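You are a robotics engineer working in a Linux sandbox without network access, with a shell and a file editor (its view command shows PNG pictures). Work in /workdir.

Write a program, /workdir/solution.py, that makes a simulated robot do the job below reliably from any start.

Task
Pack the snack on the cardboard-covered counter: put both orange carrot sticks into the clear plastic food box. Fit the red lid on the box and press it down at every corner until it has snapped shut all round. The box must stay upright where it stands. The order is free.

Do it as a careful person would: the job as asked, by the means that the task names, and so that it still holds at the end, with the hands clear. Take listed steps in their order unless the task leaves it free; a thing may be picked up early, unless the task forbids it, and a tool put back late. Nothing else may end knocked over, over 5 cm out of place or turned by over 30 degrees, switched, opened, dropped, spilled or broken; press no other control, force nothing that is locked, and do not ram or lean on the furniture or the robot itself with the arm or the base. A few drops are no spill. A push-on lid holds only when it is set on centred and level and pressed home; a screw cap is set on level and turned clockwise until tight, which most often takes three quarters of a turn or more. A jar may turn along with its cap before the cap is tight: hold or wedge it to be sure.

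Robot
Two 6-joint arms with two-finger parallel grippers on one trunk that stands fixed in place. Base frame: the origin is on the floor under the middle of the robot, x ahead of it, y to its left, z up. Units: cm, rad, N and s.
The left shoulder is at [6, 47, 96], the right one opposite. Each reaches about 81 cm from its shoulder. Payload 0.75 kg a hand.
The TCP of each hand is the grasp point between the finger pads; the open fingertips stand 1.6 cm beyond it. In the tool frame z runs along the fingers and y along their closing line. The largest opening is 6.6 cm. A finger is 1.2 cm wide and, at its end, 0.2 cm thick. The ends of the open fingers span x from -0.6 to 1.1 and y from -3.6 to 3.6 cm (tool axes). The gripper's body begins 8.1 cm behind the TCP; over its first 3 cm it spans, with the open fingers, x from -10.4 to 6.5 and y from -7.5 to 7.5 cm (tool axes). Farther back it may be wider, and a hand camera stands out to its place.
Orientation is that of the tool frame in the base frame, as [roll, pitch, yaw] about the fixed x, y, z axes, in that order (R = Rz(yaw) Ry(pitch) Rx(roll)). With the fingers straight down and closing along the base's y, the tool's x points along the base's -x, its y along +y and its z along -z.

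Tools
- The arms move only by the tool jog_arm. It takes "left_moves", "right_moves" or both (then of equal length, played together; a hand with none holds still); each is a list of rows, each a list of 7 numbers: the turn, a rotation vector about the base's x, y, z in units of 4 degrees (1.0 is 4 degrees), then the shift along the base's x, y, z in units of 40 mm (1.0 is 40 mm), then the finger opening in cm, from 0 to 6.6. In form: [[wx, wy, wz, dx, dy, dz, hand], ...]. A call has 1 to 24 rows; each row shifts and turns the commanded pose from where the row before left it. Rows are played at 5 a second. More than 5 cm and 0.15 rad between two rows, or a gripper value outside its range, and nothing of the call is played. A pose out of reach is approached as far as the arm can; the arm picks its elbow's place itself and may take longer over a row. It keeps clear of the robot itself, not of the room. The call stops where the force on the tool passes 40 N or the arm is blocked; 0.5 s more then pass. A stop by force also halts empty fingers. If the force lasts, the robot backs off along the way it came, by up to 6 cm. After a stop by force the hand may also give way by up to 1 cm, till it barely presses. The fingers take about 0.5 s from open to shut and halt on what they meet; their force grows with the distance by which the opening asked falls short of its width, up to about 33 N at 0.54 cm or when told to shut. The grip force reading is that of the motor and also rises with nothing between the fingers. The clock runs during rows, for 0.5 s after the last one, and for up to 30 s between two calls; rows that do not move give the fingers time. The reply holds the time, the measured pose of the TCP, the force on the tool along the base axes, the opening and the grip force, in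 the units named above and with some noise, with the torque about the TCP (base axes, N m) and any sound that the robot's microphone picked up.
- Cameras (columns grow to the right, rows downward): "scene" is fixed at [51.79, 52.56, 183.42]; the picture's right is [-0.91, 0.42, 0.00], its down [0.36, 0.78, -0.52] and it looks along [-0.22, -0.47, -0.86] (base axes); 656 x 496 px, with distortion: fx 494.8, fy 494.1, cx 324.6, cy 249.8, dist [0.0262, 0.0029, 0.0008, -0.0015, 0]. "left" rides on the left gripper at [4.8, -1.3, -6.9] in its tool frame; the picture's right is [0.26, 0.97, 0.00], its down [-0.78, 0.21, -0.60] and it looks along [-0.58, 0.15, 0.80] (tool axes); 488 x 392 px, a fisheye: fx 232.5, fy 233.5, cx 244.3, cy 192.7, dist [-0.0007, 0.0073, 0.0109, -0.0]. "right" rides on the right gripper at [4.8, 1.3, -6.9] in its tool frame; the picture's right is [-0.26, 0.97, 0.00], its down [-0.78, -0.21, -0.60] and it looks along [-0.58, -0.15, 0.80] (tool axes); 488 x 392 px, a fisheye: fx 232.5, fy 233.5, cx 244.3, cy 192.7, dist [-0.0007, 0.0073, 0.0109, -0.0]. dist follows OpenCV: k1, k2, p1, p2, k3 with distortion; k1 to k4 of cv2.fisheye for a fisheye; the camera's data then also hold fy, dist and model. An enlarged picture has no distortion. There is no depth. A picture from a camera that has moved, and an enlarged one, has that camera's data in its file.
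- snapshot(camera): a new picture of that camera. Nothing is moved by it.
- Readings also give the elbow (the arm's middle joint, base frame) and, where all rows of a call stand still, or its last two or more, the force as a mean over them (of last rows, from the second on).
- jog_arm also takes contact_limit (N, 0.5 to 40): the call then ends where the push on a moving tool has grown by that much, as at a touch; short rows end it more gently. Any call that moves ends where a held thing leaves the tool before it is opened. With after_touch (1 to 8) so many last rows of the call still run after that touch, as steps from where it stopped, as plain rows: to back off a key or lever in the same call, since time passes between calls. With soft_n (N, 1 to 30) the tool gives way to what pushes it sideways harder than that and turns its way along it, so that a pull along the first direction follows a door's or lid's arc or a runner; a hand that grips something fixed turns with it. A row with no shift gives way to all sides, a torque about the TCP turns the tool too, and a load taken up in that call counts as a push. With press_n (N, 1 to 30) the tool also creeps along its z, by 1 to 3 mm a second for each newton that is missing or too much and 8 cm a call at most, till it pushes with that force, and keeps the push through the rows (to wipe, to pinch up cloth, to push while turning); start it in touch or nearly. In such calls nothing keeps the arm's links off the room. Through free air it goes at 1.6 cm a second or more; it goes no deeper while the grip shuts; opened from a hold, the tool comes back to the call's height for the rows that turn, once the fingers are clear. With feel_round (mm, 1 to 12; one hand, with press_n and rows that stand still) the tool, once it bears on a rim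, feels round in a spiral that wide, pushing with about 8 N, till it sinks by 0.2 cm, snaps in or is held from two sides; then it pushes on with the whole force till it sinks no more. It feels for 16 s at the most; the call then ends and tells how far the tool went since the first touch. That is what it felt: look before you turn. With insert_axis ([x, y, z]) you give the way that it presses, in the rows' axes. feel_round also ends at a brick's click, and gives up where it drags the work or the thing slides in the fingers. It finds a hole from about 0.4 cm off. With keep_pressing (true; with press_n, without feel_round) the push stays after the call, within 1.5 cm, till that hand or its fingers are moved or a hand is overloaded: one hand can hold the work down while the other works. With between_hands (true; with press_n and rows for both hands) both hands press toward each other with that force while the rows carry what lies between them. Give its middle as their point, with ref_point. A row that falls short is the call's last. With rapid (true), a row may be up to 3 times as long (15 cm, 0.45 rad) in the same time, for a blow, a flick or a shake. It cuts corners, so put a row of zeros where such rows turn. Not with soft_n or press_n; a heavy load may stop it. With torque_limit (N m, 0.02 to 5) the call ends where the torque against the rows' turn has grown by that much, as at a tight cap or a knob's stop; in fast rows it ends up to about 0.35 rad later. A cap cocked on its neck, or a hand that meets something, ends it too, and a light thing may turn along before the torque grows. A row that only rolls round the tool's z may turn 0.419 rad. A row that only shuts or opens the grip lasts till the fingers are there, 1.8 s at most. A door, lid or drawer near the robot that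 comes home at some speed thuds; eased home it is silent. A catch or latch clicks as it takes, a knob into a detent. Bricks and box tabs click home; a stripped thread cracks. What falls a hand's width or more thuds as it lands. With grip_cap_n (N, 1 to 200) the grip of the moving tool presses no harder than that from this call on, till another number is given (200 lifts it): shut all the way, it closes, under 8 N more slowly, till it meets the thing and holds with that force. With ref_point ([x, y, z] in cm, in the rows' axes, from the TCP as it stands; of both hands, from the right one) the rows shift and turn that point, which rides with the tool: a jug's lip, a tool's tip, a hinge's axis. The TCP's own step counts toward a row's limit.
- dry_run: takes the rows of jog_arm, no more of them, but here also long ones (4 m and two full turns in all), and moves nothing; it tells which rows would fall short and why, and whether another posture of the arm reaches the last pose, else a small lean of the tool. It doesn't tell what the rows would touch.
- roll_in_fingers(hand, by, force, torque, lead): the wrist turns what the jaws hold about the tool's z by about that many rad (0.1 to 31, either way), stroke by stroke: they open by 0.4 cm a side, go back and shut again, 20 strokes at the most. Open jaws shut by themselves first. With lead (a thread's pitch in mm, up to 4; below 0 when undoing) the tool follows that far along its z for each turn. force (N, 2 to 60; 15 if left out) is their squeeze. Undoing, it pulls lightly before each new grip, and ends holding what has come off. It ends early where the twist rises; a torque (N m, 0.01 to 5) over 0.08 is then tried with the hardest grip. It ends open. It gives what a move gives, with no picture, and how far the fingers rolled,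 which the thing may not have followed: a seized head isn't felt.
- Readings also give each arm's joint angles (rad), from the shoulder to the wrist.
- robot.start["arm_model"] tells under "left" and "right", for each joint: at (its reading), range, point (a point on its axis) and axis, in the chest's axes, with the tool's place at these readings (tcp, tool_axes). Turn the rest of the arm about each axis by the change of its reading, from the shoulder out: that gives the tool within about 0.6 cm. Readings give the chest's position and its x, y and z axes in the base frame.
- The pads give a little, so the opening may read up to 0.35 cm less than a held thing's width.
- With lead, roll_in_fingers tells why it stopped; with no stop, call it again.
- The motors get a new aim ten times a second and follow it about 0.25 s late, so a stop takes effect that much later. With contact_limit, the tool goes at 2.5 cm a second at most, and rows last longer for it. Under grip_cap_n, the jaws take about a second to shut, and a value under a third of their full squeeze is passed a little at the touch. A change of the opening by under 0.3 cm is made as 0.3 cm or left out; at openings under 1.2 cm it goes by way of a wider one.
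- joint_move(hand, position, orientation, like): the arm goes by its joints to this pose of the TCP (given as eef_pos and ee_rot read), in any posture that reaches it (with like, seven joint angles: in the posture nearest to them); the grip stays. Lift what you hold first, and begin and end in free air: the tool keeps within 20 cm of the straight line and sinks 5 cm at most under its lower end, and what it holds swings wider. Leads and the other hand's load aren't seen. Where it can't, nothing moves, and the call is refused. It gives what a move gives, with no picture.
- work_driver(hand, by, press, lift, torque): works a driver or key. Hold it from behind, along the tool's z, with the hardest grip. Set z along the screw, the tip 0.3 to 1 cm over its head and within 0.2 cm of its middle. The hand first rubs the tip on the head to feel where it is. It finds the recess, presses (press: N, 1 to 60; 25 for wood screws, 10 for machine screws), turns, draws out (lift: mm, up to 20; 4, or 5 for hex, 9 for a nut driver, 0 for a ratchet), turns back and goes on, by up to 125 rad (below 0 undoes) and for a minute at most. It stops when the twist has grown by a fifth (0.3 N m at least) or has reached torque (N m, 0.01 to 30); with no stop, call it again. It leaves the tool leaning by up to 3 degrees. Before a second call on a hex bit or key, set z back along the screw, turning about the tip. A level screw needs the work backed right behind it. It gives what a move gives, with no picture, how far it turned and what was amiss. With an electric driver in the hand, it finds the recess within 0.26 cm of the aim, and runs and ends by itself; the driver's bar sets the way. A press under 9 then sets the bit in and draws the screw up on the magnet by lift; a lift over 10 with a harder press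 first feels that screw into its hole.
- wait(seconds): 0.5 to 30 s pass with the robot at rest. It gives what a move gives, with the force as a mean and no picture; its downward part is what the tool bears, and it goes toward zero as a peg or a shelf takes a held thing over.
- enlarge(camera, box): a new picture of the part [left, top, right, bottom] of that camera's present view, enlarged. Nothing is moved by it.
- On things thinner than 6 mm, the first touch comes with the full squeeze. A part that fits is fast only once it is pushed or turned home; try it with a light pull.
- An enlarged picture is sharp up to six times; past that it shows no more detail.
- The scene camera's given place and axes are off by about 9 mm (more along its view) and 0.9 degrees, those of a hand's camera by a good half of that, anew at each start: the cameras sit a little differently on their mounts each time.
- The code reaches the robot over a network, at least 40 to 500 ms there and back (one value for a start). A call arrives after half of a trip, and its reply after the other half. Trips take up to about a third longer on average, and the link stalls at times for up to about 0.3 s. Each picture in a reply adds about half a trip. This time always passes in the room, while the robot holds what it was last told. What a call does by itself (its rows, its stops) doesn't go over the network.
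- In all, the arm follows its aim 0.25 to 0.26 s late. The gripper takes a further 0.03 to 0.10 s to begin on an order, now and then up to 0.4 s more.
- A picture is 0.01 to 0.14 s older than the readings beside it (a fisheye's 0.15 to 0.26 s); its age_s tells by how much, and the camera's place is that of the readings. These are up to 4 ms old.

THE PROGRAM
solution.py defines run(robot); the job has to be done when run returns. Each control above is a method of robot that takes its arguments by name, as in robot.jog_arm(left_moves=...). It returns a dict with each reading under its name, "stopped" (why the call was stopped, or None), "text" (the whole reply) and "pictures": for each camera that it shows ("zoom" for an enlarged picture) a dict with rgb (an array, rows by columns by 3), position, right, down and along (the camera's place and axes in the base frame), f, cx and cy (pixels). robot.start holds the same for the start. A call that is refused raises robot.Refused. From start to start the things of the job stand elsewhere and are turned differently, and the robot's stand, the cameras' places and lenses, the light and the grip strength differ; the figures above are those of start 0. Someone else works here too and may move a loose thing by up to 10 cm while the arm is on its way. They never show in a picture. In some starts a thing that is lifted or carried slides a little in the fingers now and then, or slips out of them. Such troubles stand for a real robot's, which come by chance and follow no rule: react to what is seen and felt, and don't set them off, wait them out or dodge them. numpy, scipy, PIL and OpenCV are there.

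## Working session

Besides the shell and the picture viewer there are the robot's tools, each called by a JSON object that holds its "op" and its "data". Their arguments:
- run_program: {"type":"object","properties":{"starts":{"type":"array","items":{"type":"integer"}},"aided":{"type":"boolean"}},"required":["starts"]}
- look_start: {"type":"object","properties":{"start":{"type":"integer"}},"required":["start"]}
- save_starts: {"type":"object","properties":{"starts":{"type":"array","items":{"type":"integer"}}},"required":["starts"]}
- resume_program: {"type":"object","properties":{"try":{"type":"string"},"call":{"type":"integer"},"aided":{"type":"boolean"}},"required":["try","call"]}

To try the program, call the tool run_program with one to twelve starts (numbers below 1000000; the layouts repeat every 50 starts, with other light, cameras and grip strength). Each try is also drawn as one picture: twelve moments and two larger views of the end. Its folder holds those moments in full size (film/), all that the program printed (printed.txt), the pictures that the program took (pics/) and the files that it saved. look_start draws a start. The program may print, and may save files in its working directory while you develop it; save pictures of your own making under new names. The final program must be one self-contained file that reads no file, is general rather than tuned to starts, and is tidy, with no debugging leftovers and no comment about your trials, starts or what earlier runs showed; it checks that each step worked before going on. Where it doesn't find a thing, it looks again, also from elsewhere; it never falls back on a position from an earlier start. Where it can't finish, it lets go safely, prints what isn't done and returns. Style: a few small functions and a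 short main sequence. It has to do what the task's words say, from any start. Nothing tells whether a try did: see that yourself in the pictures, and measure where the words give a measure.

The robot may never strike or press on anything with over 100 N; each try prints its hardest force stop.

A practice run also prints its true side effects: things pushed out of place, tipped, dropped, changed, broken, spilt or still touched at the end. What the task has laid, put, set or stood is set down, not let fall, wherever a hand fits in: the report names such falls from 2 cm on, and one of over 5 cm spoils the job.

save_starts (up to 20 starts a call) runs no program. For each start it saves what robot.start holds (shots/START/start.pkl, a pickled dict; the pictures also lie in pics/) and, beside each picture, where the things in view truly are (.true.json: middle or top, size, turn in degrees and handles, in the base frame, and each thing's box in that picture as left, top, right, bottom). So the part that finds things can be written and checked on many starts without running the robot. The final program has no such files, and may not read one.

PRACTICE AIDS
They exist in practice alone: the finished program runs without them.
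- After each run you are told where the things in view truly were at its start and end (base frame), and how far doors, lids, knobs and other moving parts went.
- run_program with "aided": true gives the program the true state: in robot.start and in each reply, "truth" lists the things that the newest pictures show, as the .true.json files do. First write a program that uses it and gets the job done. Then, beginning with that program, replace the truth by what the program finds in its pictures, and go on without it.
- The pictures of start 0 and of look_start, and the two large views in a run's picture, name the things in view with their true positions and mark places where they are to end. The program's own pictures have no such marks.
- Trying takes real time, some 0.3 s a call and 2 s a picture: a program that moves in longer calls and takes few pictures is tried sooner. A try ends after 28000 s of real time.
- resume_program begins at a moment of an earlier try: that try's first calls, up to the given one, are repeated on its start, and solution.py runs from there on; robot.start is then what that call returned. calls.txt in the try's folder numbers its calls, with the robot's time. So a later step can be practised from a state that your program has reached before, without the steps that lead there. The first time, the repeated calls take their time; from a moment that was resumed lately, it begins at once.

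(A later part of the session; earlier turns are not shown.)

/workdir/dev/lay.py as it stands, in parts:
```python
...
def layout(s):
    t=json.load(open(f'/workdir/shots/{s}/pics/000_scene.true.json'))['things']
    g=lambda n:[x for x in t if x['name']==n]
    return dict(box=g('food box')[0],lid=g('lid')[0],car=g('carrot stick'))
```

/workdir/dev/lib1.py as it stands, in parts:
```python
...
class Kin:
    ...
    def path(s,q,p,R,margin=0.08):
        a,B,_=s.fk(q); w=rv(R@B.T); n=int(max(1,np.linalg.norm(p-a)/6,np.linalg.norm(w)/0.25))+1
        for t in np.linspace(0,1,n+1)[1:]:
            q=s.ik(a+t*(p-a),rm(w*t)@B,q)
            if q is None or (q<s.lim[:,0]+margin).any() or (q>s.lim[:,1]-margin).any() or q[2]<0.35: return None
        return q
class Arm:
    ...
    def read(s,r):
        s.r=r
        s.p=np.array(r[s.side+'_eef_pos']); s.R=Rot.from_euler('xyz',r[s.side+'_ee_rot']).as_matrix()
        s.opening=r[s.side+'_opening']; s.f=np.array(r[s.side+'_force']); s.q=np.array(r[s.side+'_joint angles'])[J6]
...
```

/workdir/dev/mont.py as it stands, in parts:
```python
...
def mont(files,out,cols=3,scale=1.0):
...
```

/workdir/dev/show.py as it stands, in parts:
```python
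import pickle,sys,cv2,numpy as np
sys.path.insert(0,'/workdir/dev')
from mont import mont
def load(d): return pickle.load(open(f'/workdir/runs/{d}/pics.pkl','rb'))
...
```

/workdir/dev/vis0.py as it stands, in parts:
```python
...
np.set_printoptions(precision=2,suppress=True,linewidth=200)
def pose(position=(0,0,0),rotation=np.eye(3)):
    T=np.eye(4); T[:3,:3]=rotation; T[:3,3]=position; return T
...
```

```bash
cd /workdir && cat > src/a_vision.py <<'E'
"""Pack two carrot sticks into the clear box, set the red lid on it and press it shut.

Poses are 4x4 matrices in the base frame (cm). A thing's frame lies in the middle of its
top, x along its length. Things are found by templates and measured by fitting outlines.
"""
from collections import namedtuple
from itertools import product

import cv2
import numpy as np
from numpy.linalg import inv, norm
from scipy.spatial.transform import Rotation

COUNTER = 91.5  # height of the counter
RIM = COUNTER + 6.1  # top of the box
SEATED = 0.8  # top of the lid above the rim when it sits on the box
TIP = 1.57  # fingertips beyond the TCP
OPEN = 6.6
CELL = 0.2  # grid of the plan views


class Trouble(Exception):
    """A step that did not work."""


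# ---------------------------------------------------------------- geometry

def pose(position=(0, 0, 0), rotation=np.eye(3)):
    T = np.eye(4)
    T[:3, :3], T[:3, 3] = rotation, position
    return T


def shift(x=0, y=0, z=0):
    return pose((x, y, z))


def turn(axes, degrees):
    return pose(rotation=Rotation.from_euler(axes, degrees, degrees=True).as_matrix())


def twist(v):
    return pose(v[:3], cv2.Rodrigues(np.array(v[3:], float))[0])


def apply(T, points):
    return points @ T[:3, :3].T + T[:3, 3]


def difference(A, B):
    """Shift and rotation vector that lead from pose A to pose B, in base axes."""
    return np.r_[B[:3, 3] - A[:3, 3], cv2.Rodrigues(B[:3, :3] @ A[:3, :3].T)[0].ravel()]


def moved(T, v):
    """Pose T shifted and turned about its own origin by v, given in base axes."""
    return pose(T[:3, 3] + v[:3], twist(v)[:3, :3] @ T[:3, :3])


def heading(T):
    return np.degrees(np.arctan2(T[1, 0], T[0, 0]))


def slope(T):
    return np.degrees(np.arccos(min(1, T[2, 2])))


def level(T, height):
    return shift(T[0, 3], T[1, 3], height) @ turn('z', heading(T))


def outside(points, half_length, half_width, radius):
    """Signed distance from a rounded rectangle, seen from above."""
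    q = np.abs(points[..., :2]) - [half_length - radius, half_width - radius]
    return norm(np.maximum(q, 0), axis=-1) + np.minimum(q.max(-1), 0) - radius


def ring(half_length, half_width, radius, z):
    a = np.linspace(0, np.pi / 2, 6)
    corner = np.c_[half_length + radius * (np.cos(a) - 1), half_width + radius * (np.sin(a) - 1), 0 * a + z]
    return np.vstack([corner * [x, y, 1] for x in (1, -1) for y in (1, -1)])


def block(xs, ys, zs):
    return np.array(list(product(xs, ys, zs)), float)


# parts: convex point sets; colour: the picture channel that is high inside; top: height at rest
Shape = namedtuple('Shape', 'parts colour contrast size top')
FLAP = block((8.3, 8.52), (-2.48, 2.48), (-0.66, -2.75))
FINGER = np.vstack([block((0, 0.98), (3.28, 3.33), [TIP]), block((-0.6, 1.68), (3.28, 4.4), [-1.5])])
LID = Shape([np.vstack([ring(8.5 - d, 4.89 - d, 2.98 - d, z)
                        for d, z in ((0.52, 0), (0.21, -0.11), (0, -0.35), (0, -1.8))]),
             FLAP, FLAP * [-1, 1, 1]], 'red', 0.3, (8.5, 4.89, 2.98), COUNTER + 2.7)
BOX = Shape([np.vstack([ring(8.1, 4.47, 2.5, 0), ring(8.1, 4.47, 2.5, -0.35)]),
             np.vstack([ring(7.72, 4.09, 2.12, -0.35), ring(7.19, 3.56, 2.12, -5.65),
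                        ring(6.89, 3.26, 1.82, -6.1)])], 'pale', 0.03, (8.1, 4.47, 2.5), RIM)
CARROT = Shape([block((-5, 5), (-0.6, 0.6), (0, -1.1))], 'orange', 0.3, (5, 0.7, 0.2), COUNTER + 1.1)
FINGERS = Shape([FINGER, FINGER * [1, -1, 1]], 'dark', 0.3, None, None)


# ---------------------------------------------------------------- pictures

class View:
    """A picture with its camera's pose and the colour channels that tell things apart."""

    def __init__(self, picture):
        self.picture = picture
        axes = np.c_[picture['right'], picture['down'], picture['along']]
        self.pose = pose(picture['position'], Rotation.from_matrix(axes).as_matrix())
        self.rgb = cv2.GaussianBlur(picture['rgb'].astype(np.float32), (0, 0), 0.8)
        r, g, b = self.rgb.transpose(2, 0, 1) + 8
        self.colour = dict(pale=b / r, dark=1 - np.tanh((r / 110) ** 2),
                           red=np.tanh(np.minimum(r - 3 * g + 2 * b, 2 * (r - g)) / r / 0.3),
                           orange=np.clip(np.minimum(0.56 * r - b, 2 * (g - b) - 0.15 * r) / r / 0.2, 0, 1))

    def pixels(self, points):
        x, y, z = apply(inv(self.pose), points).T
        p, k = self.picture, self.picture.get('dist', np.zeros(5))
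        if p.get('model') == 'fisheye':
            t = np.arctan2(np.hypot(x, y), z)
            m = t * np.polyval([*k[3::-1], 1], t * t) / (np.hypot(x, y) + 1e-9)
        else:
            z = np.maximum(z, 1e-3)
            m = np.polyval([k[1], k[0], 1], (x * x + y * y) / (z * z)) / z
        return np.c_[p['cx'] + p['f'] * x * m, p['cy'] + p.get('fy', p['f']) * y * m]

    def scale(self, point):
        """Pixels per cm at that point."""
        return self.picture['f'] / norm(point - self.pose[:3, 3])

    def plan(self, colour, centre, half):
        """A channel laid onto the level plane through centre, and the places of its cells."""
        xs, ys = (c + np.arange(-h, h, CELL) for c, h in zip(centre, half))
        grid = np.stack(np.broadcast_arrays(xs[None], ys[:, None], centre[2]), -1)
        image = cv2.GaussianBlur(self.colour[colour], (0, 0), 0.4 * CELL * self.scale(centre))
        return sample(image, self.pixels(grid.reshape(-1, 3)).reshape(len(ys), -1, 2)), grid


def sample(image, pixels):
    u, v = np.moveaxis(pixels, -1, 0).astype(np.float32)
    return cv2.remap(image, u, v, cv2.INTER_LINEAR, borderValue=(np.nan,) * 3)


def search(view, shape, centre, half, headings=np.arange(0, 180, 4), count=4):
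    """The best (pose, score) matches of a level shape's border within half of centre."""
    below, band = {'pale': (0.15, 0.45), 'red': (0.8, 1.5), 'orange': (0.5, 0.7)}[shape.colour]
    n = 55
    image, grid = view.plan(shape.colour, np.r_[centre[:2], shape.top - below], np.add(half, n * CELL))
    if shape is BOX:
        image = np.tanh((image - cv2.GaussianBlur(image, (0, 0), 2.5)) / 0.015)
    image = np.nan_to_num(image)
    cells = CELL * block(range(-n, n + 1), range(-n, n + 1), [0])[:, [1, 0, 2]]
    scores = []
    for angle in headings:
        d = outside(apply(turn('z', -angle), cells), *shape.size).reshape(2 * n + 1, -1)
        inner, outer = (d < 0) & (d > -band), (d > 0) & (d < band)
        scores.append(cv2.filter2D(image, -1, inner / inner.sum() - outer / outer.sum())[n:-n, n:-n])
    scores, grid, found = np.array(scores), grid[n:-n, n:-n], []
    for _ in range(count):
        k, j, i = np.unravel_index(scores.argmax(), scores.shape)
        T = shift(*grid[j, i, :2], shape.top) @ turn('z', headings[k])
        found.append((T, scores[k, j, i]))
        scores[:, outside(apply(inv(T), grid), *((5.5, 1.1, 1) if shape is CARROT else (0.8, 0.8, 0.8))) < 0] = -1
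    return found


def outline(shape, T):
    """Points and directions on the silhouette, in the shape's frame; T is its pose in the camera."""
    def flat(points):
        p = apply(T, points)
        return np.float32(1000 * p[:, :2] / np.maximum(p[:, 2:], 0.5))

    hulls = [part[cv2.convexHull(flat(part), returnPoints=False)[:, 0]] for part in shape.parts]
    points, directions = [], []
    for i, hull in enumerate(hulls):
        sides = np.roll(hull, -1, 0) - hull
        ends = np.r_[0, np.cumsum(norm(sides, axis=1))]
        along = np.arange(0, ends[-1], 0.25)
        k = np.searchsorted(ends, along, 'right') - 1
        d = sides[k] / np.diff(ends)[k, None]
        p = hull[k] + d * (along - ends[k])[:, None]
        covers = [flat(h) for h in hulls[:i] + ([] if shape is BOX else hulls[i + 1:])]
        seen = [all(cv2.pointPolygonTest(c, uv, False) < 0 for c in covers) for uv in flat(p).tolist()]
        points.append(p[seen])
        directions.append(d[seen])
    return np.vstack(points), np.vstack(directions)


def edges(view, shape, T, reach):
    """For each outline point: the picture's edge within reach (cm), its normal and its weight."""
    points, directions = outline(shape, inv(view.pose) @ T)
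    at = view.pixels(apply(T, points))
    tangent = view.pixels(apply(T, points + 0.01 * directions)) - at
    tangent /= norm(tangent, axis=1, keepdims=True) + 1e-12
    normal = tangent[:, ::-1] * [1, -1]
    scale = view.scale(T[:3, 3])
    span = int(max(2, reach * scale))
    offsets = np.arange(-span - 3, span + 4)

    def across(image):
        return np.mean([sample(image, (at + a * tangent)[:, None] + offsets[:, None] * normal[:, None])
                        for a in (-1.5, 0, 1.5)], 0)

    colour = across(view.colour[shape.colour])
    drop = np.nan_to_num(colour[:, 1:-5] - colour[:, 5:-1]) / shape.contrast
    if shape is BOX:
        steep = np.nan_to_num(colour[:, 1:-3] - colour[:, 3:-1])
    else:
        rgb = across(view.rgb)
        steep = np.nan_to_num(norm(rgb[:, 1:-3] - rgb[:, 3:-1], axis=2))
        drop = np.minimum(drop, 1.3) * np.clip(1 - 1.5 * np.nan_to_num(colour[:, 6:]), 0, 1)
    a, b, c = steep[:, :-2], steep[:, 1:-1], steep[:, 2:]
    weight = np.minimum(drop, 1) * ((drop > 0.25) & (b >= a) & (b > c) & (b > 0))
    merit = weight * np.abs(b) ** 0.15 * np.exp(-0.5 * (offsets[3:-3] / span) ** 2)
    best = np.arange(len(at)), merit.argmax(1)
    offset = (offsets[3:-3] + 0.5 * (a - c) / np.minimum(a - 2 * b + c, -1e-9))[best] * (weight[best] > 0)
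    return points, at + normal * offset[:, None], normal / scale, weight[best]


def fit(views, shape, guess, reach, doubt=(3, 3, 3, 10, 10, 10)):
    """The pose whose outline matches the pictures, and the share of the outline that does.

    reach: how far off the guess's outline may be (cm); doubt: its spread (cm, degrees).
    """
    def misfit(T):
        return np.concatenate([((view.pixels(apply(T, points)) - at) * normal).sum(1)
                               for view, (points, at, normal, _) in zip(views, found)])

    T, stiffness = guess, 1 / np.r_[doubt[:3], np.radians(doubt[3:])] ** 2
    for span in np.geomspace(reach, 0.12, 9)[np.r_[0, 0, 0:9]]:
        found = [edges(view, shape, T, span) for view in views]
        weight = np.concatenate([f[3] for f in found])
        for tolerance in np.maximum(0.05, span * 0.7 ** np.arange(1, 5)):
            r = misfit(T)
            J = np.array([misfit(T @ twist(d)) - r for d in 1e-4 * np.eye(6)]) / 1e-4
            W = J * weight / (1 + (r / tolerance) ** 2) / 0.1 ** 2
            pull = W @ r + stiffness * difference(np.eye(4), inv(guess) @ T)
            T = T @ twist(-np.linalg.solve(W @ J.T + np.diag(stiffness), pull))
    return T, np.mean((np.abs(misfit(T)) < 0.1) & (weight > 0))
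E
cat > dev/t8.py <<'E'
import sys,pickle,time; sys.path[:0]=['dev','src']
from a_vision import *; from lay import layout
np.set_printoptions(precision=2,suppress=True,linewidth=200)
def err(T,t): return np.r_[T[:2,3]-t['centre'][:2],(heading(T)-t['yaw']+90)%180-90]
for s in range(40):
    st=pickle.load(open(f'shots/{s}/start.pkl','rb')); v=View(st['pictures']['scene']); L=layout(s); t=time.time()
    o=[]
    for sh,tr in ((BOX,[L['box']]),(LID,[L['lid']]),(CARROT,L['car'])):
        F=search(v,sh,np.array([42,3.]),(24,46),count=3)
        o.append(' '.join('%.2f%s'%(sc,'*' if min(norm(err(T,x)*[1,1,.3]) for x in tr)<3.5 else ' ') for T,sc in F))
    print(s,' | '.join(o),'%.1f'%(time.time()-t))
E
python3 dev/t8.py
```

```text
0 1.05* 0.67  0.58  | 1.00* 0.99* 0.97* | 0.73* 0.64* 0.43  3.6
1 1.02* 0.98  0.83  | 0.89* 0.84* 0.84* | 0.76* 0.72* 0.29  3.4
2 1.23* 0.63* 0.57  | 0.74* 0.70* 0.67* | 0.80* 0.77* 0.34  3.4
3 0.71* 0.64  0.63  | 0.73* 0.70* 0.69* | 0.61* 0.53* 0.29  3.4
4 0.74  0.72  0.63  | 0.74* 0.72* 0.71* | 0.63* 0.50* 0.37  3.3
5 1.17* 0.86  0.73  | 0.66* 0.61* 0.60* | 0.78* 0.65* 0.33  3.7
6 1.04* 0.85  0.77  | 0.88* 0.79* 0.77* | 0.77* 0.74* 0.39  3.6
7 1.39* 0.76  0.70* | 1.10* 0.89* 0.88* | 0.84* 0.80* 0.35  3.5
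8 1.02  0.96* 0.81  | 0.85* 0.80* 0.76* | 0.78* 0.75* 0.30  3.6
9 0.88  0.73  0.70  | 0.74  0.71* 0.69  | 0.67* 0.66* 0.35  2.8
10 1.13* 0.60  0.58  | 0.65* 0.60* 0.56  | 0.72* 0.70* 0.28  2.1
11 0.84* 0.74  0.72  | 0.82* 0.78* 0.77* | 0.82* 0.82* 0.32  2.4
12 0.92* 0.81  0.74  | 0.60* 0.58* 0.56  | 0.80* 0.77* 0.34  2.2
13 0.90* 0.79  0.67  | 0.70* 0.69* 0.68* | 0.81* 0.76* 0.33  2.1
14 0.83* 0.58  0.57  | 0.62* 0.56* 0.52* | 0.77* 0.74* 0.33  2.8
15 1.36* 0.73  0.73  | 0.80* 0.79* 0.76* | 0.78* 0.77* 0.32  3.5
16 0.79* 0.65* 0.59* | 0.71* 0.66* 0.61* | 0.65* 0.57* 0.30  3.5
17 1.05* 0.73  0.68  | 0.75* 0.66* 0.65* | 0.73* 0.67* 0.30  3.5
18 0.95  0.73  0.71  | 0.82* 0.80* 0.77* | 0.66* 0.62* 0.38  2.5
19 1.39* 0.78* 0.78  | 0.89* 0.80* 0.77* | 0.79* 0.70* 0.31  3.3
20 1.11* 0.77* 0.71  | 0.80* 0.79* 0.77* | 0.71* 0.58* 0.32  2.8
21 0.59* 0.57  0.56  | 0.63  0.63* 0.60  | 0.65* 0.58  0.31  2.8
22 1.10* 0.87  0.82  | 0.74* 0.73* 0.71* | 0.82* 0.73* 0.33  2.8
23 0.75  0.70  0.64  | 0.61* 0.57* 0.55* | 0.48  0.26  0.26  2.8
24 0.89* 0.63  0.58  | 0.80* 0.68* 0.67* | 0.65* 0.62* 0.23  3.1
25 0.66* 0.61  0.61  | 0.70* 0.66* 0.65  | 0.48* 0.41* 0.38  3.3
26 0.69* 0.65  0.58  | 0.85* 0.77* 0.74* | 0.62* 0.60* 0.34  3.2
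27 1.28* 0.85* 0.73  | 0.70* 0.69* 0.66* | 0.77* 0.66* 0.29  3.3
28 0.86  0.80  0.80  | 0.76* 0.74  0.74  | 0.68* 0.68* 0.37  3.6
29 1.24* 0.71  0.64  | 0.94* 0.92* 0.91* | 0.75* 0.66* 0.29  3.4
30 0.91* 0.65  0.58  | 0.94* 0.88* 0.82* | 0.75* 0.60* 0.31  2.5
31 1.08* 0.88  0.72  | 0.92* 0.80* 0.78  | 0.71* 0.54* 0.27  2.4
32 1.19* 0.68  0.65  | 0.93* 0.88* 0.79* | 0.78* 0.66* 0.30  3.0
33 1.03* 0.81  0.61  | 0.73  0.70* 0.69* | 0.65* 0.59* 0.43  2.9
34 1.39* 0.84  0.79  | 1.12* 1.02* 1.01* | 0.74* 0.73* 0.30  2.3
35 1.25* 0.71* 0.67  | 0.83* 0.75* 0.70* | 0.79* 0.79* 0.31  2.2
36 0.99* 0.74* 0.63* | 0.79* 0.69* 0.67* | 0.68* 0.65* 0.31  3.6
37 1.00* 0.75* 0.70  | 0.51* 0.48* 0.46* | 0.79* 0.65* 0.28  3.9
38 0.68  0.67  0.66  | 0.61* 0.60* 0.57* | 0.71* 0.66* 0.30  3.7
39 0.94* 0.76  0.71  | 0.83* 0.78* 0.74* | 0.65* 0.44* 0.44* 3.7
```

```bash
cd /workdir && cat > dev/u.py <<'E'
import sys,pickle,time; sys.path[:0]=['/workdir/dev','/workdir/src']
from a_vision import *; from lay import layout; from mont import mont
np.set_printoptions(precision=2,suppress=True,linewidth=220)
def err(T,t): return np.r_[T[:2,3]-t['centre'][:2],(heading(T)-t['yaw']+90)%180-90]
def six(T): return np.r_[T[:3,3],Rotation.from_matrix(T[:3,:3]).as_euler('xyz',degrees=True)]
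def draw(v,items,up=1.,label=None,gamma=1):
    im=cv2.resize(np.ascontiguousarray(v.picture['rgb'][:,:,::-1]),None,fx=up,fy=up,interpolation=cv2.INTER_CUBIC if up>=1 else cv2.INTER_AREA)
    for k,(sh,T) in enumerate(items):
        X,D=outline(sh,inv(v.pose)@T)
        for u in v.pixels(apply(T,X)): cv2.circle(im,tuple(np.round(np.clip((u+.5)*up-.5,-1e4,1e4)*16).astype(int).tolist()),12,[(0,255,0),(255,0,0),(0,255,255),(255,0,255)][k%4],-1,cv2.LINE_AA,4)
    if label: cv2.putText(im,label,(5,18),0,0.55,(0,255,255),2)
    return im
E
cat > dev/t8.py <<'E'
from u import *
ims=[]
for s in range(40):
    st=pickle.load(open(f'shots/{s}/start.pkl','rb')); v=View(st['pictures']['scene']); L=layout(s); t=time.time()
    o=[]; it=[]
    for sh,tr,rc in ((BOX,[L['box']],.7),(LID,[L['lid']],1.5),(CARROT,L['car'],.6)):
        F=search(v,sh,np.array([42,3.]),(24,46),count=3 if sh is not BOX else 5); F=[(*fit([v],sh,T,rc,(2,2,.05,.5,.5,8)),sc) for T,sc in F]
        o.append(' '.join('%.2f/%.2f%s'%(sc,q,'*' if min(norm(err(T,x)*[1,1,.3]) for x in tr)<3.5 else ' ') for T,q,sc in F)); it.append((sh,max(F,key=lambda f:f[1])[0]))
    print(s,' | '.join(o))
    if s in (4,9,18,23,28,38,21,25,1): ims.append(draw(v,it,.9,str(s)))
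mont(ims,'v/a.png',3,1)
E
python3 dev/t8.py
```

```text
0 1.05/0.90* 0.67/0.26  0.58/0.18  0.57/0.42  0.57/0.43  | 1.00/0.71* 0.99/0.71* 0.97/0.71* | 0.73/0.37* 0.64/0.61* 0.43/0.44 
1 1.02/0.92* 0.98/0.27  0.83/0.20  0.75/0.20  0.68/0.34  | 0.89/0.89* 0.84/0.90* 0.84/0.89* | 0.76/0.47* 0.72/0.54* 0.29/0.18 
2 1.23/0.91* 0.63/0.51* 0.57/0.27  0.57/0.32  0.56/0.91* | 0.74/0.76* 0.70/0.75* 0.67/0.76* | 0.80/0.52* 0.77/0.45* 0.34/0.27 
3 0.71/0.84* 0.64/0.23  0.63/0.24  0.61/0.26  0.60/0.25  | 0.73/0.65* 0.70/0.65* 0.69/0.65* | 0.61/0.51* 0.53/0.49* 0.29/0.47 
4 0.74/0.31  0.72/0.28  0.63/0.27  0.61/0.22* 0.57/0.24  | 0.74/0.51* 0.72/0.51* 0.71/0.47* | 0.63/0.55* 0.50/0.57* 0.37/0.60 
5 1.17/0.86* 0.86/0.16  0.73/0.16  0.68/0.27  0.67/0.36  | 0.66/0.65* 0.61/0.65* 0.60/0.65* | 0.78/0.63* 0.65/0.39* 0.33/0.36 
6 1.04/0.68* 0.85/0.41  0.77/0.35  0.77/0.45  0.77/0.41  | 0.88/0.79* 0.79/0.79* 0.77/0.78* | 0.77/0.60* 0.74/0.47* 0.39/0.24 
7 1.39/0.57* 0.76/0.31  0.70/0.35* 0.63/0.29  0.63/0.57* | 1.10/0.60* 0.89/0.60* 0.88/0.60* | 0.84/0.48* 0.80/0.43* 0.35/0.25 
8 1.02/0.27  0.96/0.64* 0.81/0.21  0.78/0.35  0.77/0.21  | 0.85/0.53* 0.80/0.53* 0.76/0.53* | 0.78/0.51* 0.75/0.46* 0.30/0.17 
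9 0.88/0.22  0.73/0.20  0.70/0.34  0.68/0.35  0.68/0.52* | 0.74/0.73* 0.71/0.73* 0.69/0.73* | 0.67/0.47* 0.66/0.61* 0.35/0.24 
10 1.13/0.84* 0.60/0.28  0.58/0.30  0.56/0.27  0.56/0.28  | 0.65/0.57* 0.60/0.57* 0.56/0.55* | 0.72/0.45* 0.70/0.56* 0.28/0.23 
11 0.84/0.64* 0.74/0.24  0.72/0.28  0.71/0.24  0.70/0.27  | 0.82/0.60* 0.78/0.60* 0.77/0.59* | 0.82/0.60* 0.82/0.66* 0.32/0.40*
12 0.92/0.58* 0.81/0.32  0.74/0.41  0.73/0.58* 0.69/0.26  | 0.60/0.70* 0.58/0.72* 0.56/0.71* | 0.80/0.47* 0.77/0.48* 0.34/0.29 
13 0.90/0.68* 0.79/0.30  0.67/0.21  0.66/0.24  0.61/0.68* | 0.70/0.54* 0.69/0.53* 0.68/0.51* | 0.81/0.64* 0.76/0.49* 0.33/0.42*
14 0.83/0.61* 0.58/0.25  0.57/0.25  0.52/0.28  0.51/0.61* | 0.62/0.60* 0.56/0.71* 0.52/0.45* | 0.77/0.47* 0.74/0.77* 0.33/0.76*
15 1.36/0.81* 0.73/0.27  0.73/0.26  0.67/0.33  0.67/0.20  | 0.80/0.73* 0.79/0.73* 0.76/0.73* | 0.78/0.55* 0.77/0.51* 0.32/0.41*
16 0.79/0.57* 0.65/0.41* 0.59/0.36* 0.55/0.32  0.53/0.29  | 0.71/0.87* 0.66/0.87* 0.61/0.87* | 0.65/0.59* 0.57/0.60* 0.30/0.58 
17 1.05/0.82* 0.73/0.31  0.68/0.25  0.67/0.18  0.66/0.25  | 0.75/0.71* 0.66/0.71* 0.65/0.71* | 0.73/0.76* 0.67/0.52* 0.30/0.37 
18 0.95/0.29  0.73/0.23  0.71/0.20  0.71/0.30  0.68/0.29  | 0.82/0.63* 0.80/0.39* 0.77/0.63* | 0.66/0.51* 0.62/0.57* 0.38/0.40 
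19 1.39/0.97* 0.78/0.97* 0.78/0.39  0.73/0.97* 0.69/0.31  | 0.89/0.70* 0.80/0.70* 0.77/0.70* | 0.79/0.57* 0.70/0.55* 0.31/0.19 
20 1.11/0.92* 0.77/0.43* 0.71/0.29  0.67/0.28  0.66/0.33  | 0.80/0.60* 0.79/0.60* 0.77/0.60* | 0.71/0.56* 0.58/0.52* 0.32/0.21 
21 0.59/0.28* 0.57/0.28  0.56/0.25  0.53/0.21  0.53/0.28  | 0.63/0.27  0.63/0.46* 0.60/0.24  | 0.65/0.93* 0.58/0.49* 0.31/0.54 
22 1.10/0.67* 0.87/0.30  0.82/0.27  0.75/0.67* 0.68/0.30* | 0.74/0.72* 0.73/0.72* 0.71/0.73* | 0.82/0.55* 0.73/0.51* 0.33/0.15 
23 0.75/0.22  0.70/0.23  0.64/0.24  0.62/0.54* 0.61/0.20  | 0.61/0.58* 0.57/0.58* 0.55/0.56* | 0.48/0.69  0.26/0.71  0.26/0.41 
24 0.89/0.53* 0.63/0.34  0.58/0.33  0.57/0.52* 0.56/0.23  | 0.80/0.85* 0.68/0.85* 0.67/0.85* | 0.65/0.65* 0.62/0.63* 0.23/0.37 
25 0.66/0.69* 0.61/0.29  0.61/0.29  0.58/0.31  0.55/0.31  | 0.70/0.89* 0.66/0.89* 0.65/0.89* | 0.48/0.80* 0.41/0.49* 0.38/0.45 
26 0.69/0.53* 0.65/0.33  0.58/0.29  0.58/0.25  0.56/0.22  | 0.85/0.67* 0.77/0.67* 0.74/0.67* | 0.62/0.57* 0.60/0.79* 0.34/0.39 
27 1.28/0.94* 0.85/0.40* 0.73/0.30  0.68/0.30  0.67/0.35  | 0.70/0.93* 0.69/0.93* 0.66/0.93* | 0.77/0.37* 0.66/0.49* 0.29/0.14 
28 0.86/0.29  0.80/0.35  0.80/0.31  0.77/0.47  0.75/0.28  | 0.76/0.45  0.74/0.44  0.74/0.46  | 0.68/0.48* 0.68/0.47* 0.37/0.32 
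29 1.24/0.64* 0.71/0.41  0.64/0.31  0.61/0.37  0.60/0.33  | 0.94/0.95* 0.92/0.95* 0.91/0.95* | 0.75/0.89* 0.66/0.63* 0.29/0.51*
30 0.91/0.63* 0.65/0.39  0.58/0.25  0.53/0.35  0.53/0.39  | 0.94/0.87* 0.88/0.87* 0.82/0.87* | 0.75/0.35* 0.60/0.43* 0.31/0.40 
31 1.08/0.68* 0.88/0.58  0.72/0.22  0.70/0.21  0.68/0.49* | 0.92/0.57* 0.80/0.57* 0.78/0.57* | 0.71/0.65* 0.54/0.35  0.27/0.36 
32 1.19/0.84* 0.68/0.26  0.65/0.23  0.63/0.30  0.62/0.28  | 0.93/0.96* 0.88/0.96* 0.79/0.96* | 0.78/0.53* 0.66/0.47* 0.30/0.29 
33 1.03/0.77* 0.81/0.22  0.61/0.27  0.59/0.32  0.57/0.31  | 0.73/0.80* 0.70/0.80* 0.69/0.80* | 0.65/0.51* 0.59/0.67* 0.43/0.49 
34 1.39/0.76* 0.84/0.24  0.79/0.39  0.79/0.76* 0.78/0.46* | 1.12/0.70* 1.02/0.70* 1.01/0.70* | 0.74/0.37* 0.73/0.47* 0.30/0.13 
35 1.25/0.91* 0.71/0.27* 0.67/0.38  0.60/0.21  0.59/0.44  | 0.83/0.63* 0.75/0.63* 0.70/0.63* | 0.79/0.33* 0.79/0.46* 0.31/0.20 
36 0.99/0.57* 0.74/0.33* 0.63/0.36* 0.60/0.32  0.59/0.27  | 0.79/0.62* 0.69/0.62* 0.67/0.62* | 0.68/0.54* 0.65/0.49* 0.31/0.32 
37 1.00/0.66* 0.75/0.36* 0.70/0.25  0.62/0.58* 0.61/0.67* | 0.51/0.49* 0.48/0.50* 0.46/0.47* | 0.79/0.40* 0.65/0.69* 0.28/0.17 
38 0.68/0.31  0.67/0.32  0.66/0.26  0.65/0.59* 0.65/0.25  | 0.61/0.73* 0.60/0.73* 0.57/0.72* | 0.71/0.49* 0.66/0.49* 0.30/0.29*
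39 0.94/0.81* 0.76/0.42  0.71/0.36  0.70/0.42  0.70/0.38  | 0.83/0.87* 0.78/0.87* 0.74/0.87* | 0.65/0.53* 0.44/0.69* 0.44/0.68*
```

View /workdir/v/a.png

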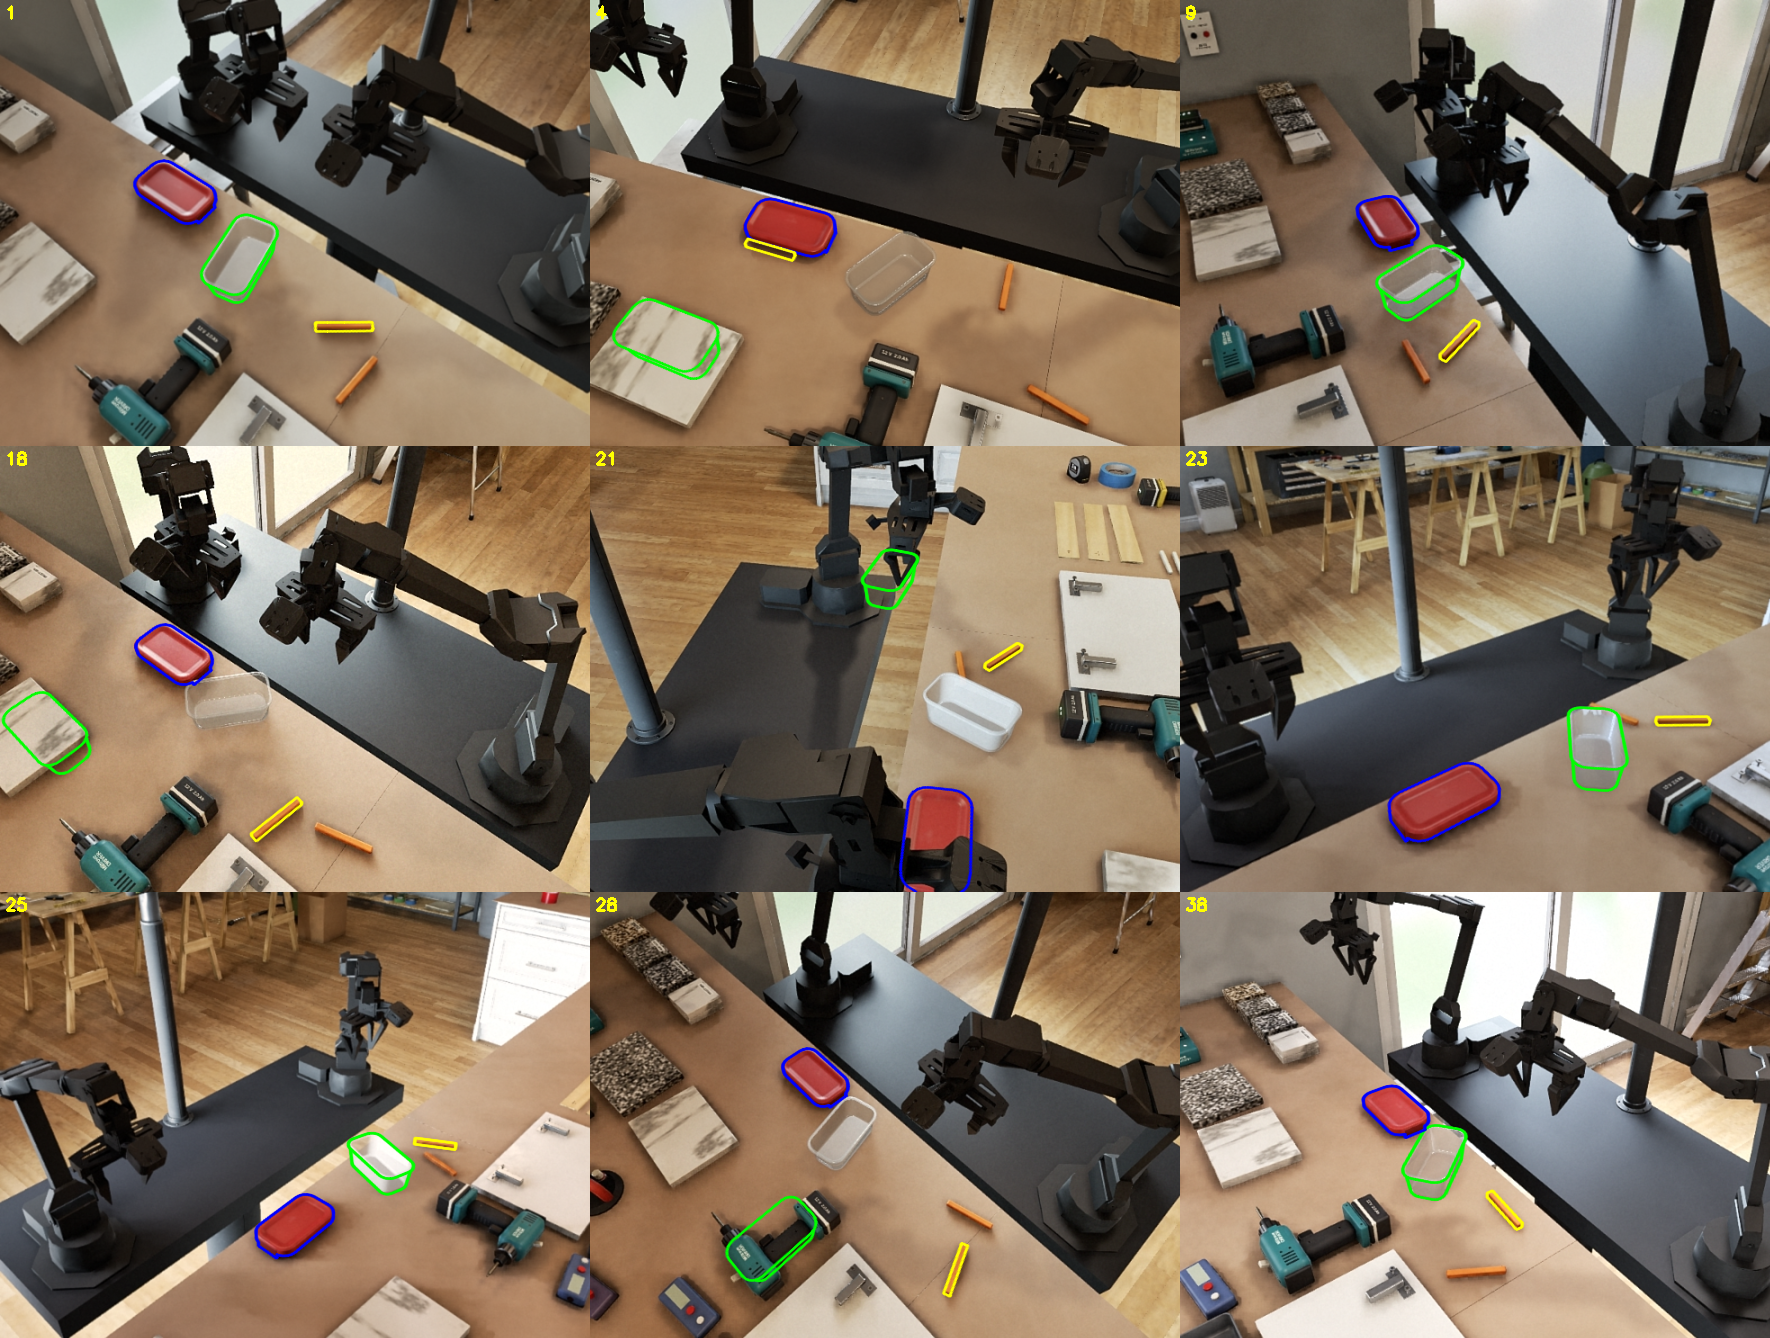

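```bash
cd /workdir && python3 - <<'E'
s=open('src/a_vision.py').read()
a=s.index("def search("); b=s.index("def outline(")
s=s[:a]+'''def directions(image, floor):
    """Directions of an image's slopes, with and without sign; slopes under floor fade out."""
    dy, dx = np.nan_to_num(np.gradient(image))
    dx, dy = (dx, dy) / np.sqrt(dx * dx + dy * dy + floor * floor)
    return [dx, dy, dx * dx - dy * dy, 2 * dx * dy]


def search(view, shape, centre, half, headings=np.arange(0, 180, 4), count=4):
    """The best (pose, score) matches of a level shape's border within half of centre."""
    below, band = {'pale': (0.15, 0.25), 'red': (0.8, 1.5), 'orange': (0.5, 0.7)}[shape.colour]
    n = 52
    image, grid = view.plan(shape.colour, np.r_[centre[:2], shape.top - below], np.add(half, n * CELL))
    layers = directions(image, 0.004) if shape is BOX else [np.nan_to_num(image)]
    cells = CELL * block(range(-n, n + 1), range(-n, n + 1), [0])[:, [1, 0, 2]]
    scores = []
    for angle in headings:
        d = outside(apply(turn('z', -angle), cells), *shape.size).reshape(2 * n + 1, -1)
        inner, outer = (d < 0) & (d > -band), (d > 0) & (d < band)
        if shape is BOX:
            kernels = [k * (inner | outer) / (inner | outer).sum() / 2 for k in directions(-d, 1e-6)]
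        else:
            kernels = [inner / inner.sum() - outer / outer.sum()]
        scores.append(sum(cv2.filter2D(a, -1, k) for a, k in zip(layers, kernels))[n:-n, n:-n])
    scores, grid, found = np.array(scores), grid[n:-n, n:-n], []
    for _ in range(count):
        k, j, i = np.unravel_index(scores.argmax(), scores.shape)
        T = shift(*grid[j, i, :2], shape.top) @ turn('z', headings[k])
        found.append((T, scores[k, j, i]))
        scores[:, outside(apply(inv(T), grid), *((5.5, 1.1, 1) if shape is CARROT else (0.8, 0.8, 0.8))) < 0] = -1
    return found


'''+s[b:]
s=s.replace("points, directions = [], []","points, ways = [], []").replace("directions.append(d[seen])","ways.append(d[seen])").replace("np.vstack(points), np.vstack(directions)","np.vstack(points), np.vstack(ways)").replace("points, directions = outline","points, ways = outline").replace("0.01 * directions","0.01 * ways")
open('src/a_vision.py','w').write(s)
E
cat > dev/t8.py <<'E'
from u import *
ims=[]
for s in range(40):
    st=pickle.load(open(f'shots/{s}/start.pkl','rb')); v=View(st['pictures']['scene']); L=layout(s); t=time.time()
    F=search(v,BOX,np.array([42,0.]),(20,26),count=4); F=[(*fit([v],BOX,T,.8,(2,2,2,1,1,5)),sc,T) for T,sc in F]
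    print(s,' '.join('%.2f/%.2f%s'%(sc,q,'*' if norm(err(T,L['box'])*[1,1,.3])<5 else ' ') for T,q,sc,_ in F),err(F[0][3],L['box']),err(F[0][0],L['box']),'%.1f'%(F[0][0][2,3]-RIM),'%.1fs'%(time.time()-t))
E
python3 dev/t8.py
```

```text
0 0.93/0.90* 0.67/0.90* 0.57/0.90* 0.55/0.90* [ 0.1 -0.8 -1. ] [ 0.16 -0.51 -1.09] 0.5 2.2s
1 0.95/0.88* 0.63/0.89* 0.61/0.89* 0.59/0.88* [-0.6  0.   1. ] [-0.3   0.36  1.15] 0.7 2.2s
2 0.87/0.94* 0.59/0.94* 0.59/0.94* 0.52/0.49* [ 1.1 -0.4  1. ] [ 0.89 -0.53  0.82] -0.3 2.2s
3 0.67/0.84* 0.49/0.84* 0.48/0.84* 0.43/0.30  [-0.5 -0.5 -1. ] [-0.13 -0.21 -1.27] 0.8 2.3s
4 0.53/0.87* 0.51/0.87* 0.46/0.27* 0.44/0.36  [-0.8  0.5  1. ] [ 0.36  0.98 -0.2 ] 2.3 2.3s
5 0.90/0.87* 0.55/0.48* 0.54/0.45  0.53/0.87* [ 0.2 -0.3  1. ] [ 0.   -0.57 -0.27] -0.3 2.2s
6 0.81/0.74* 0.65/0.74* 0.61/0.29  0.60/0.28  [ 1.2  0.2 -1. ] [ 1.82  0.2  -0.66] -0.4 2.2s
7 0.95/0.98* 0.60/0.98* 0.56/0.98* 0.55/0.98* [1.2 1.5 0. ] [0.57 1.91 0.55] -1.6 2.2s
8 0.91/0.77* 0.68/0.77* 0.66/0.77* 0.61/0.51* [-1.5 -0.7  0. ] [-1.28  0.01  2.  ] 0.8 2.2s
9 0.59/0.42  0.59/0.80* 0.56/0.37  0.55/0.42  [  1.  -17.5  68. ] [ -0.84 -22.79  69.13] -4.1 2.2s
10 0.85/0.86* 0.59/0.86* 0.54/0.86* 0.49/0.20* [ 0.8 -2.2  0. ] [ 0.65 -2.13 -1.09] -0.2 2.3s
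11 0.89/0.80* 0.68/0.80* 0.63/0.80* 0.58/0.57* [-0.2 -0.6 -1. ] [ 0.28  0.58 -0.9 ] 1.9 2.2s
12 0.66/0.65* 0.55/0.41  0.51/0.65* 0.46/0.42  [ 2.2 -1.   2. ] [ 1.97 -0.87  0.1 ] 0.5 2.2s
13 0.79/0.72* 0.56/0.74* 0.49/0.73* 0.46/0.31* [ 0.1 -1.7  0. ] [ 0.12 -1.73  0.85] -0.1 2.2s
14 0.58/0.62* 0.44/0.24  0.41/0.42* 0.40/0.25  [0.8 0.8 0. ] [ 1.63  0.63 -0.46] 1.4 1.3s
15 0.92/0.83* 0.63/0.83* 0.57/0.83* 0.55/0.83* [ 1.3  0.2 -1. ] [ 1.14 -0.13 -0.15] -0.5 1.3s
16 0.51/0.44* 0.48/0.57* 0.43/0.44* 0.42/0.44* [3.3 1.6 0. ] [ 3.1   1.62 -0.15] 0.5 1.3s
17 0.86/0.81* 0.70/0.82* 0.63/0.81* 0.55/0.44* [-2.2 -0.9  0. ] [-1.72 -1.04  1.77] 0.6 1.3s
18 0.61/0.43  0.54/0.61* 0.52/0.43  0.50/0.33  [ -0.3 -18.4 -47. ] [ -1.52 -20.87 -48.34] -2.8 1.3s
19 0.96/0.96* 0.71/0.83* 0.55/0.96* 0.54/0.38  [1.1 1.1 2. ] [1.18 1.21 0.65] 0.3 1.3s
20 0.85/0.90* 0.67/0.90* 0.61/0.91* 0.60/0.90* [ 0.7  0.5 -1. ] [ 0.8   0.64 -0.43] 0.4 1.3s
21 0.62/0.76* 0.51/0.76* 0.49/0.75* 0.48/0.75* [-0.   1.6  3. ] [ 0.01 -1.   -0.26] 2.2 1.7s
22 0.86/0.84* 0.67/0.84* 0.64/0.51* 0.55/0.84* [ 0.9  1.4 -1. ] [ 1.29  2.06 -0.6 ] 1.0 1.6s
23 0.72/0.66* 0.59/0.68* 0.57/0.68* 0.55/0.35* [-0.1  2.3  2. ] [1.09 0.83 0.79] 1.7 1.7s
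24 0.64/0.52* 0.52/0.35* 0.47/0.24  0.47/0.51* [-0.1 -0.7  0. ] [ 0.2  -0.79 -0.37] 0.5 1.7s
25 0.59/0.70* 0.54/0.70* 0.50/0.27* 0.47/0.26* [-1.7  1.5 -1. ] [-1.21  1.23  1.11] 0.4 1.7s
26 0.84/0.94* 0.64/0.93* 0.62/0.93* 0.59/0.30* [ 1.1 -0.1 -3. ] [ 1.94 -0.71 -0.25] 1.5 1.7s
27 0.94/0.97* 0.63/0.97* 0.59/0.97* 0.56/0.97* [-1.2  0.1 -1. ] [-1.    0.49 -0.82] 0.7 1.6s
28 0.85/0.81* 0.62/0.81* 0.58/0.34  0.57/0.36  [-1.7 -3.4 -1. ] [-1.03 -2.41  1.17] 1.8 1.6s
29 0.91/0.84* 0.64/0.84* 0.61/0.62* 0.52/0.84* [ 1.8  0.  -1. ] [ 1.37 -0.61 -0.51] -1.1 1.4s
30 0.73/0.70* 0.49/0.51* 0.44/0.70* 0.43/0.70* [ 1.6 -1.3 -2. ] [ 0.87 -0.69  0.11] -0.8 1.3s
31 0.77/0.77* 0.68/0.57* 0.64/0.55* 0.63/0.77* [2.  1.9 1. ] [ 1.82  1.9  -0.42] -0.1 1.3s
32 0.93/0.85* 0.70/0.85* 0.58/0.85* 0.58/0.27* [ 0.1  0.1 -1. ] [-0.06  0.47 -0.71] -0.4 1.3s
33 0.81/0.76* 0.53/0.76* 0.53/0.50  0.52/0.76* [1.  1.5 1. ] [ 1.06  1.71 -0.14] 0.2 1.3s
34 0.94/0.93* 0.68/0.92* 0.60/0.48* 0.57/0.93* [ 0.5 -0.2  1. ] [ 0.39 -0.62  0.16] -0.9 1.4s
35 0.92/0.89* 0.66/0.89* 0.59/0.89* 0.52/0.90* [-0.4 -0.5  0. ] [-0.28 -0.5   0.74] 0.1 1.4s
36 0.91/0.92* 0.73/0.92* 0.66/0.92* 0.65/0.62* [-0.  -0.7  1. ] [ 0.93 -1.38  0.38] 1.9 1.3s
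37 0.74/0.70* 0.54/0.36* 0.53/0.70* 0.53/0.70* [ 0.2  0.3 -2. ] [-0.24  0.11 -0.21] -0.1 1.3s
38 0.67/0.63* 0.57/0.63* 0.49/0.63* 0.48/0.40  [ 0.2  1.8 -2. ] [ 0.36  2.13 -0.31] 0.6 1.3s
39 0.74/0.77* 0.64/0.44  0.63/0.77* 0.61/0.45  [-0.3 -1.2 -3. ] [-0.15 -0.66 -1.02] -0.3 1.3s
```

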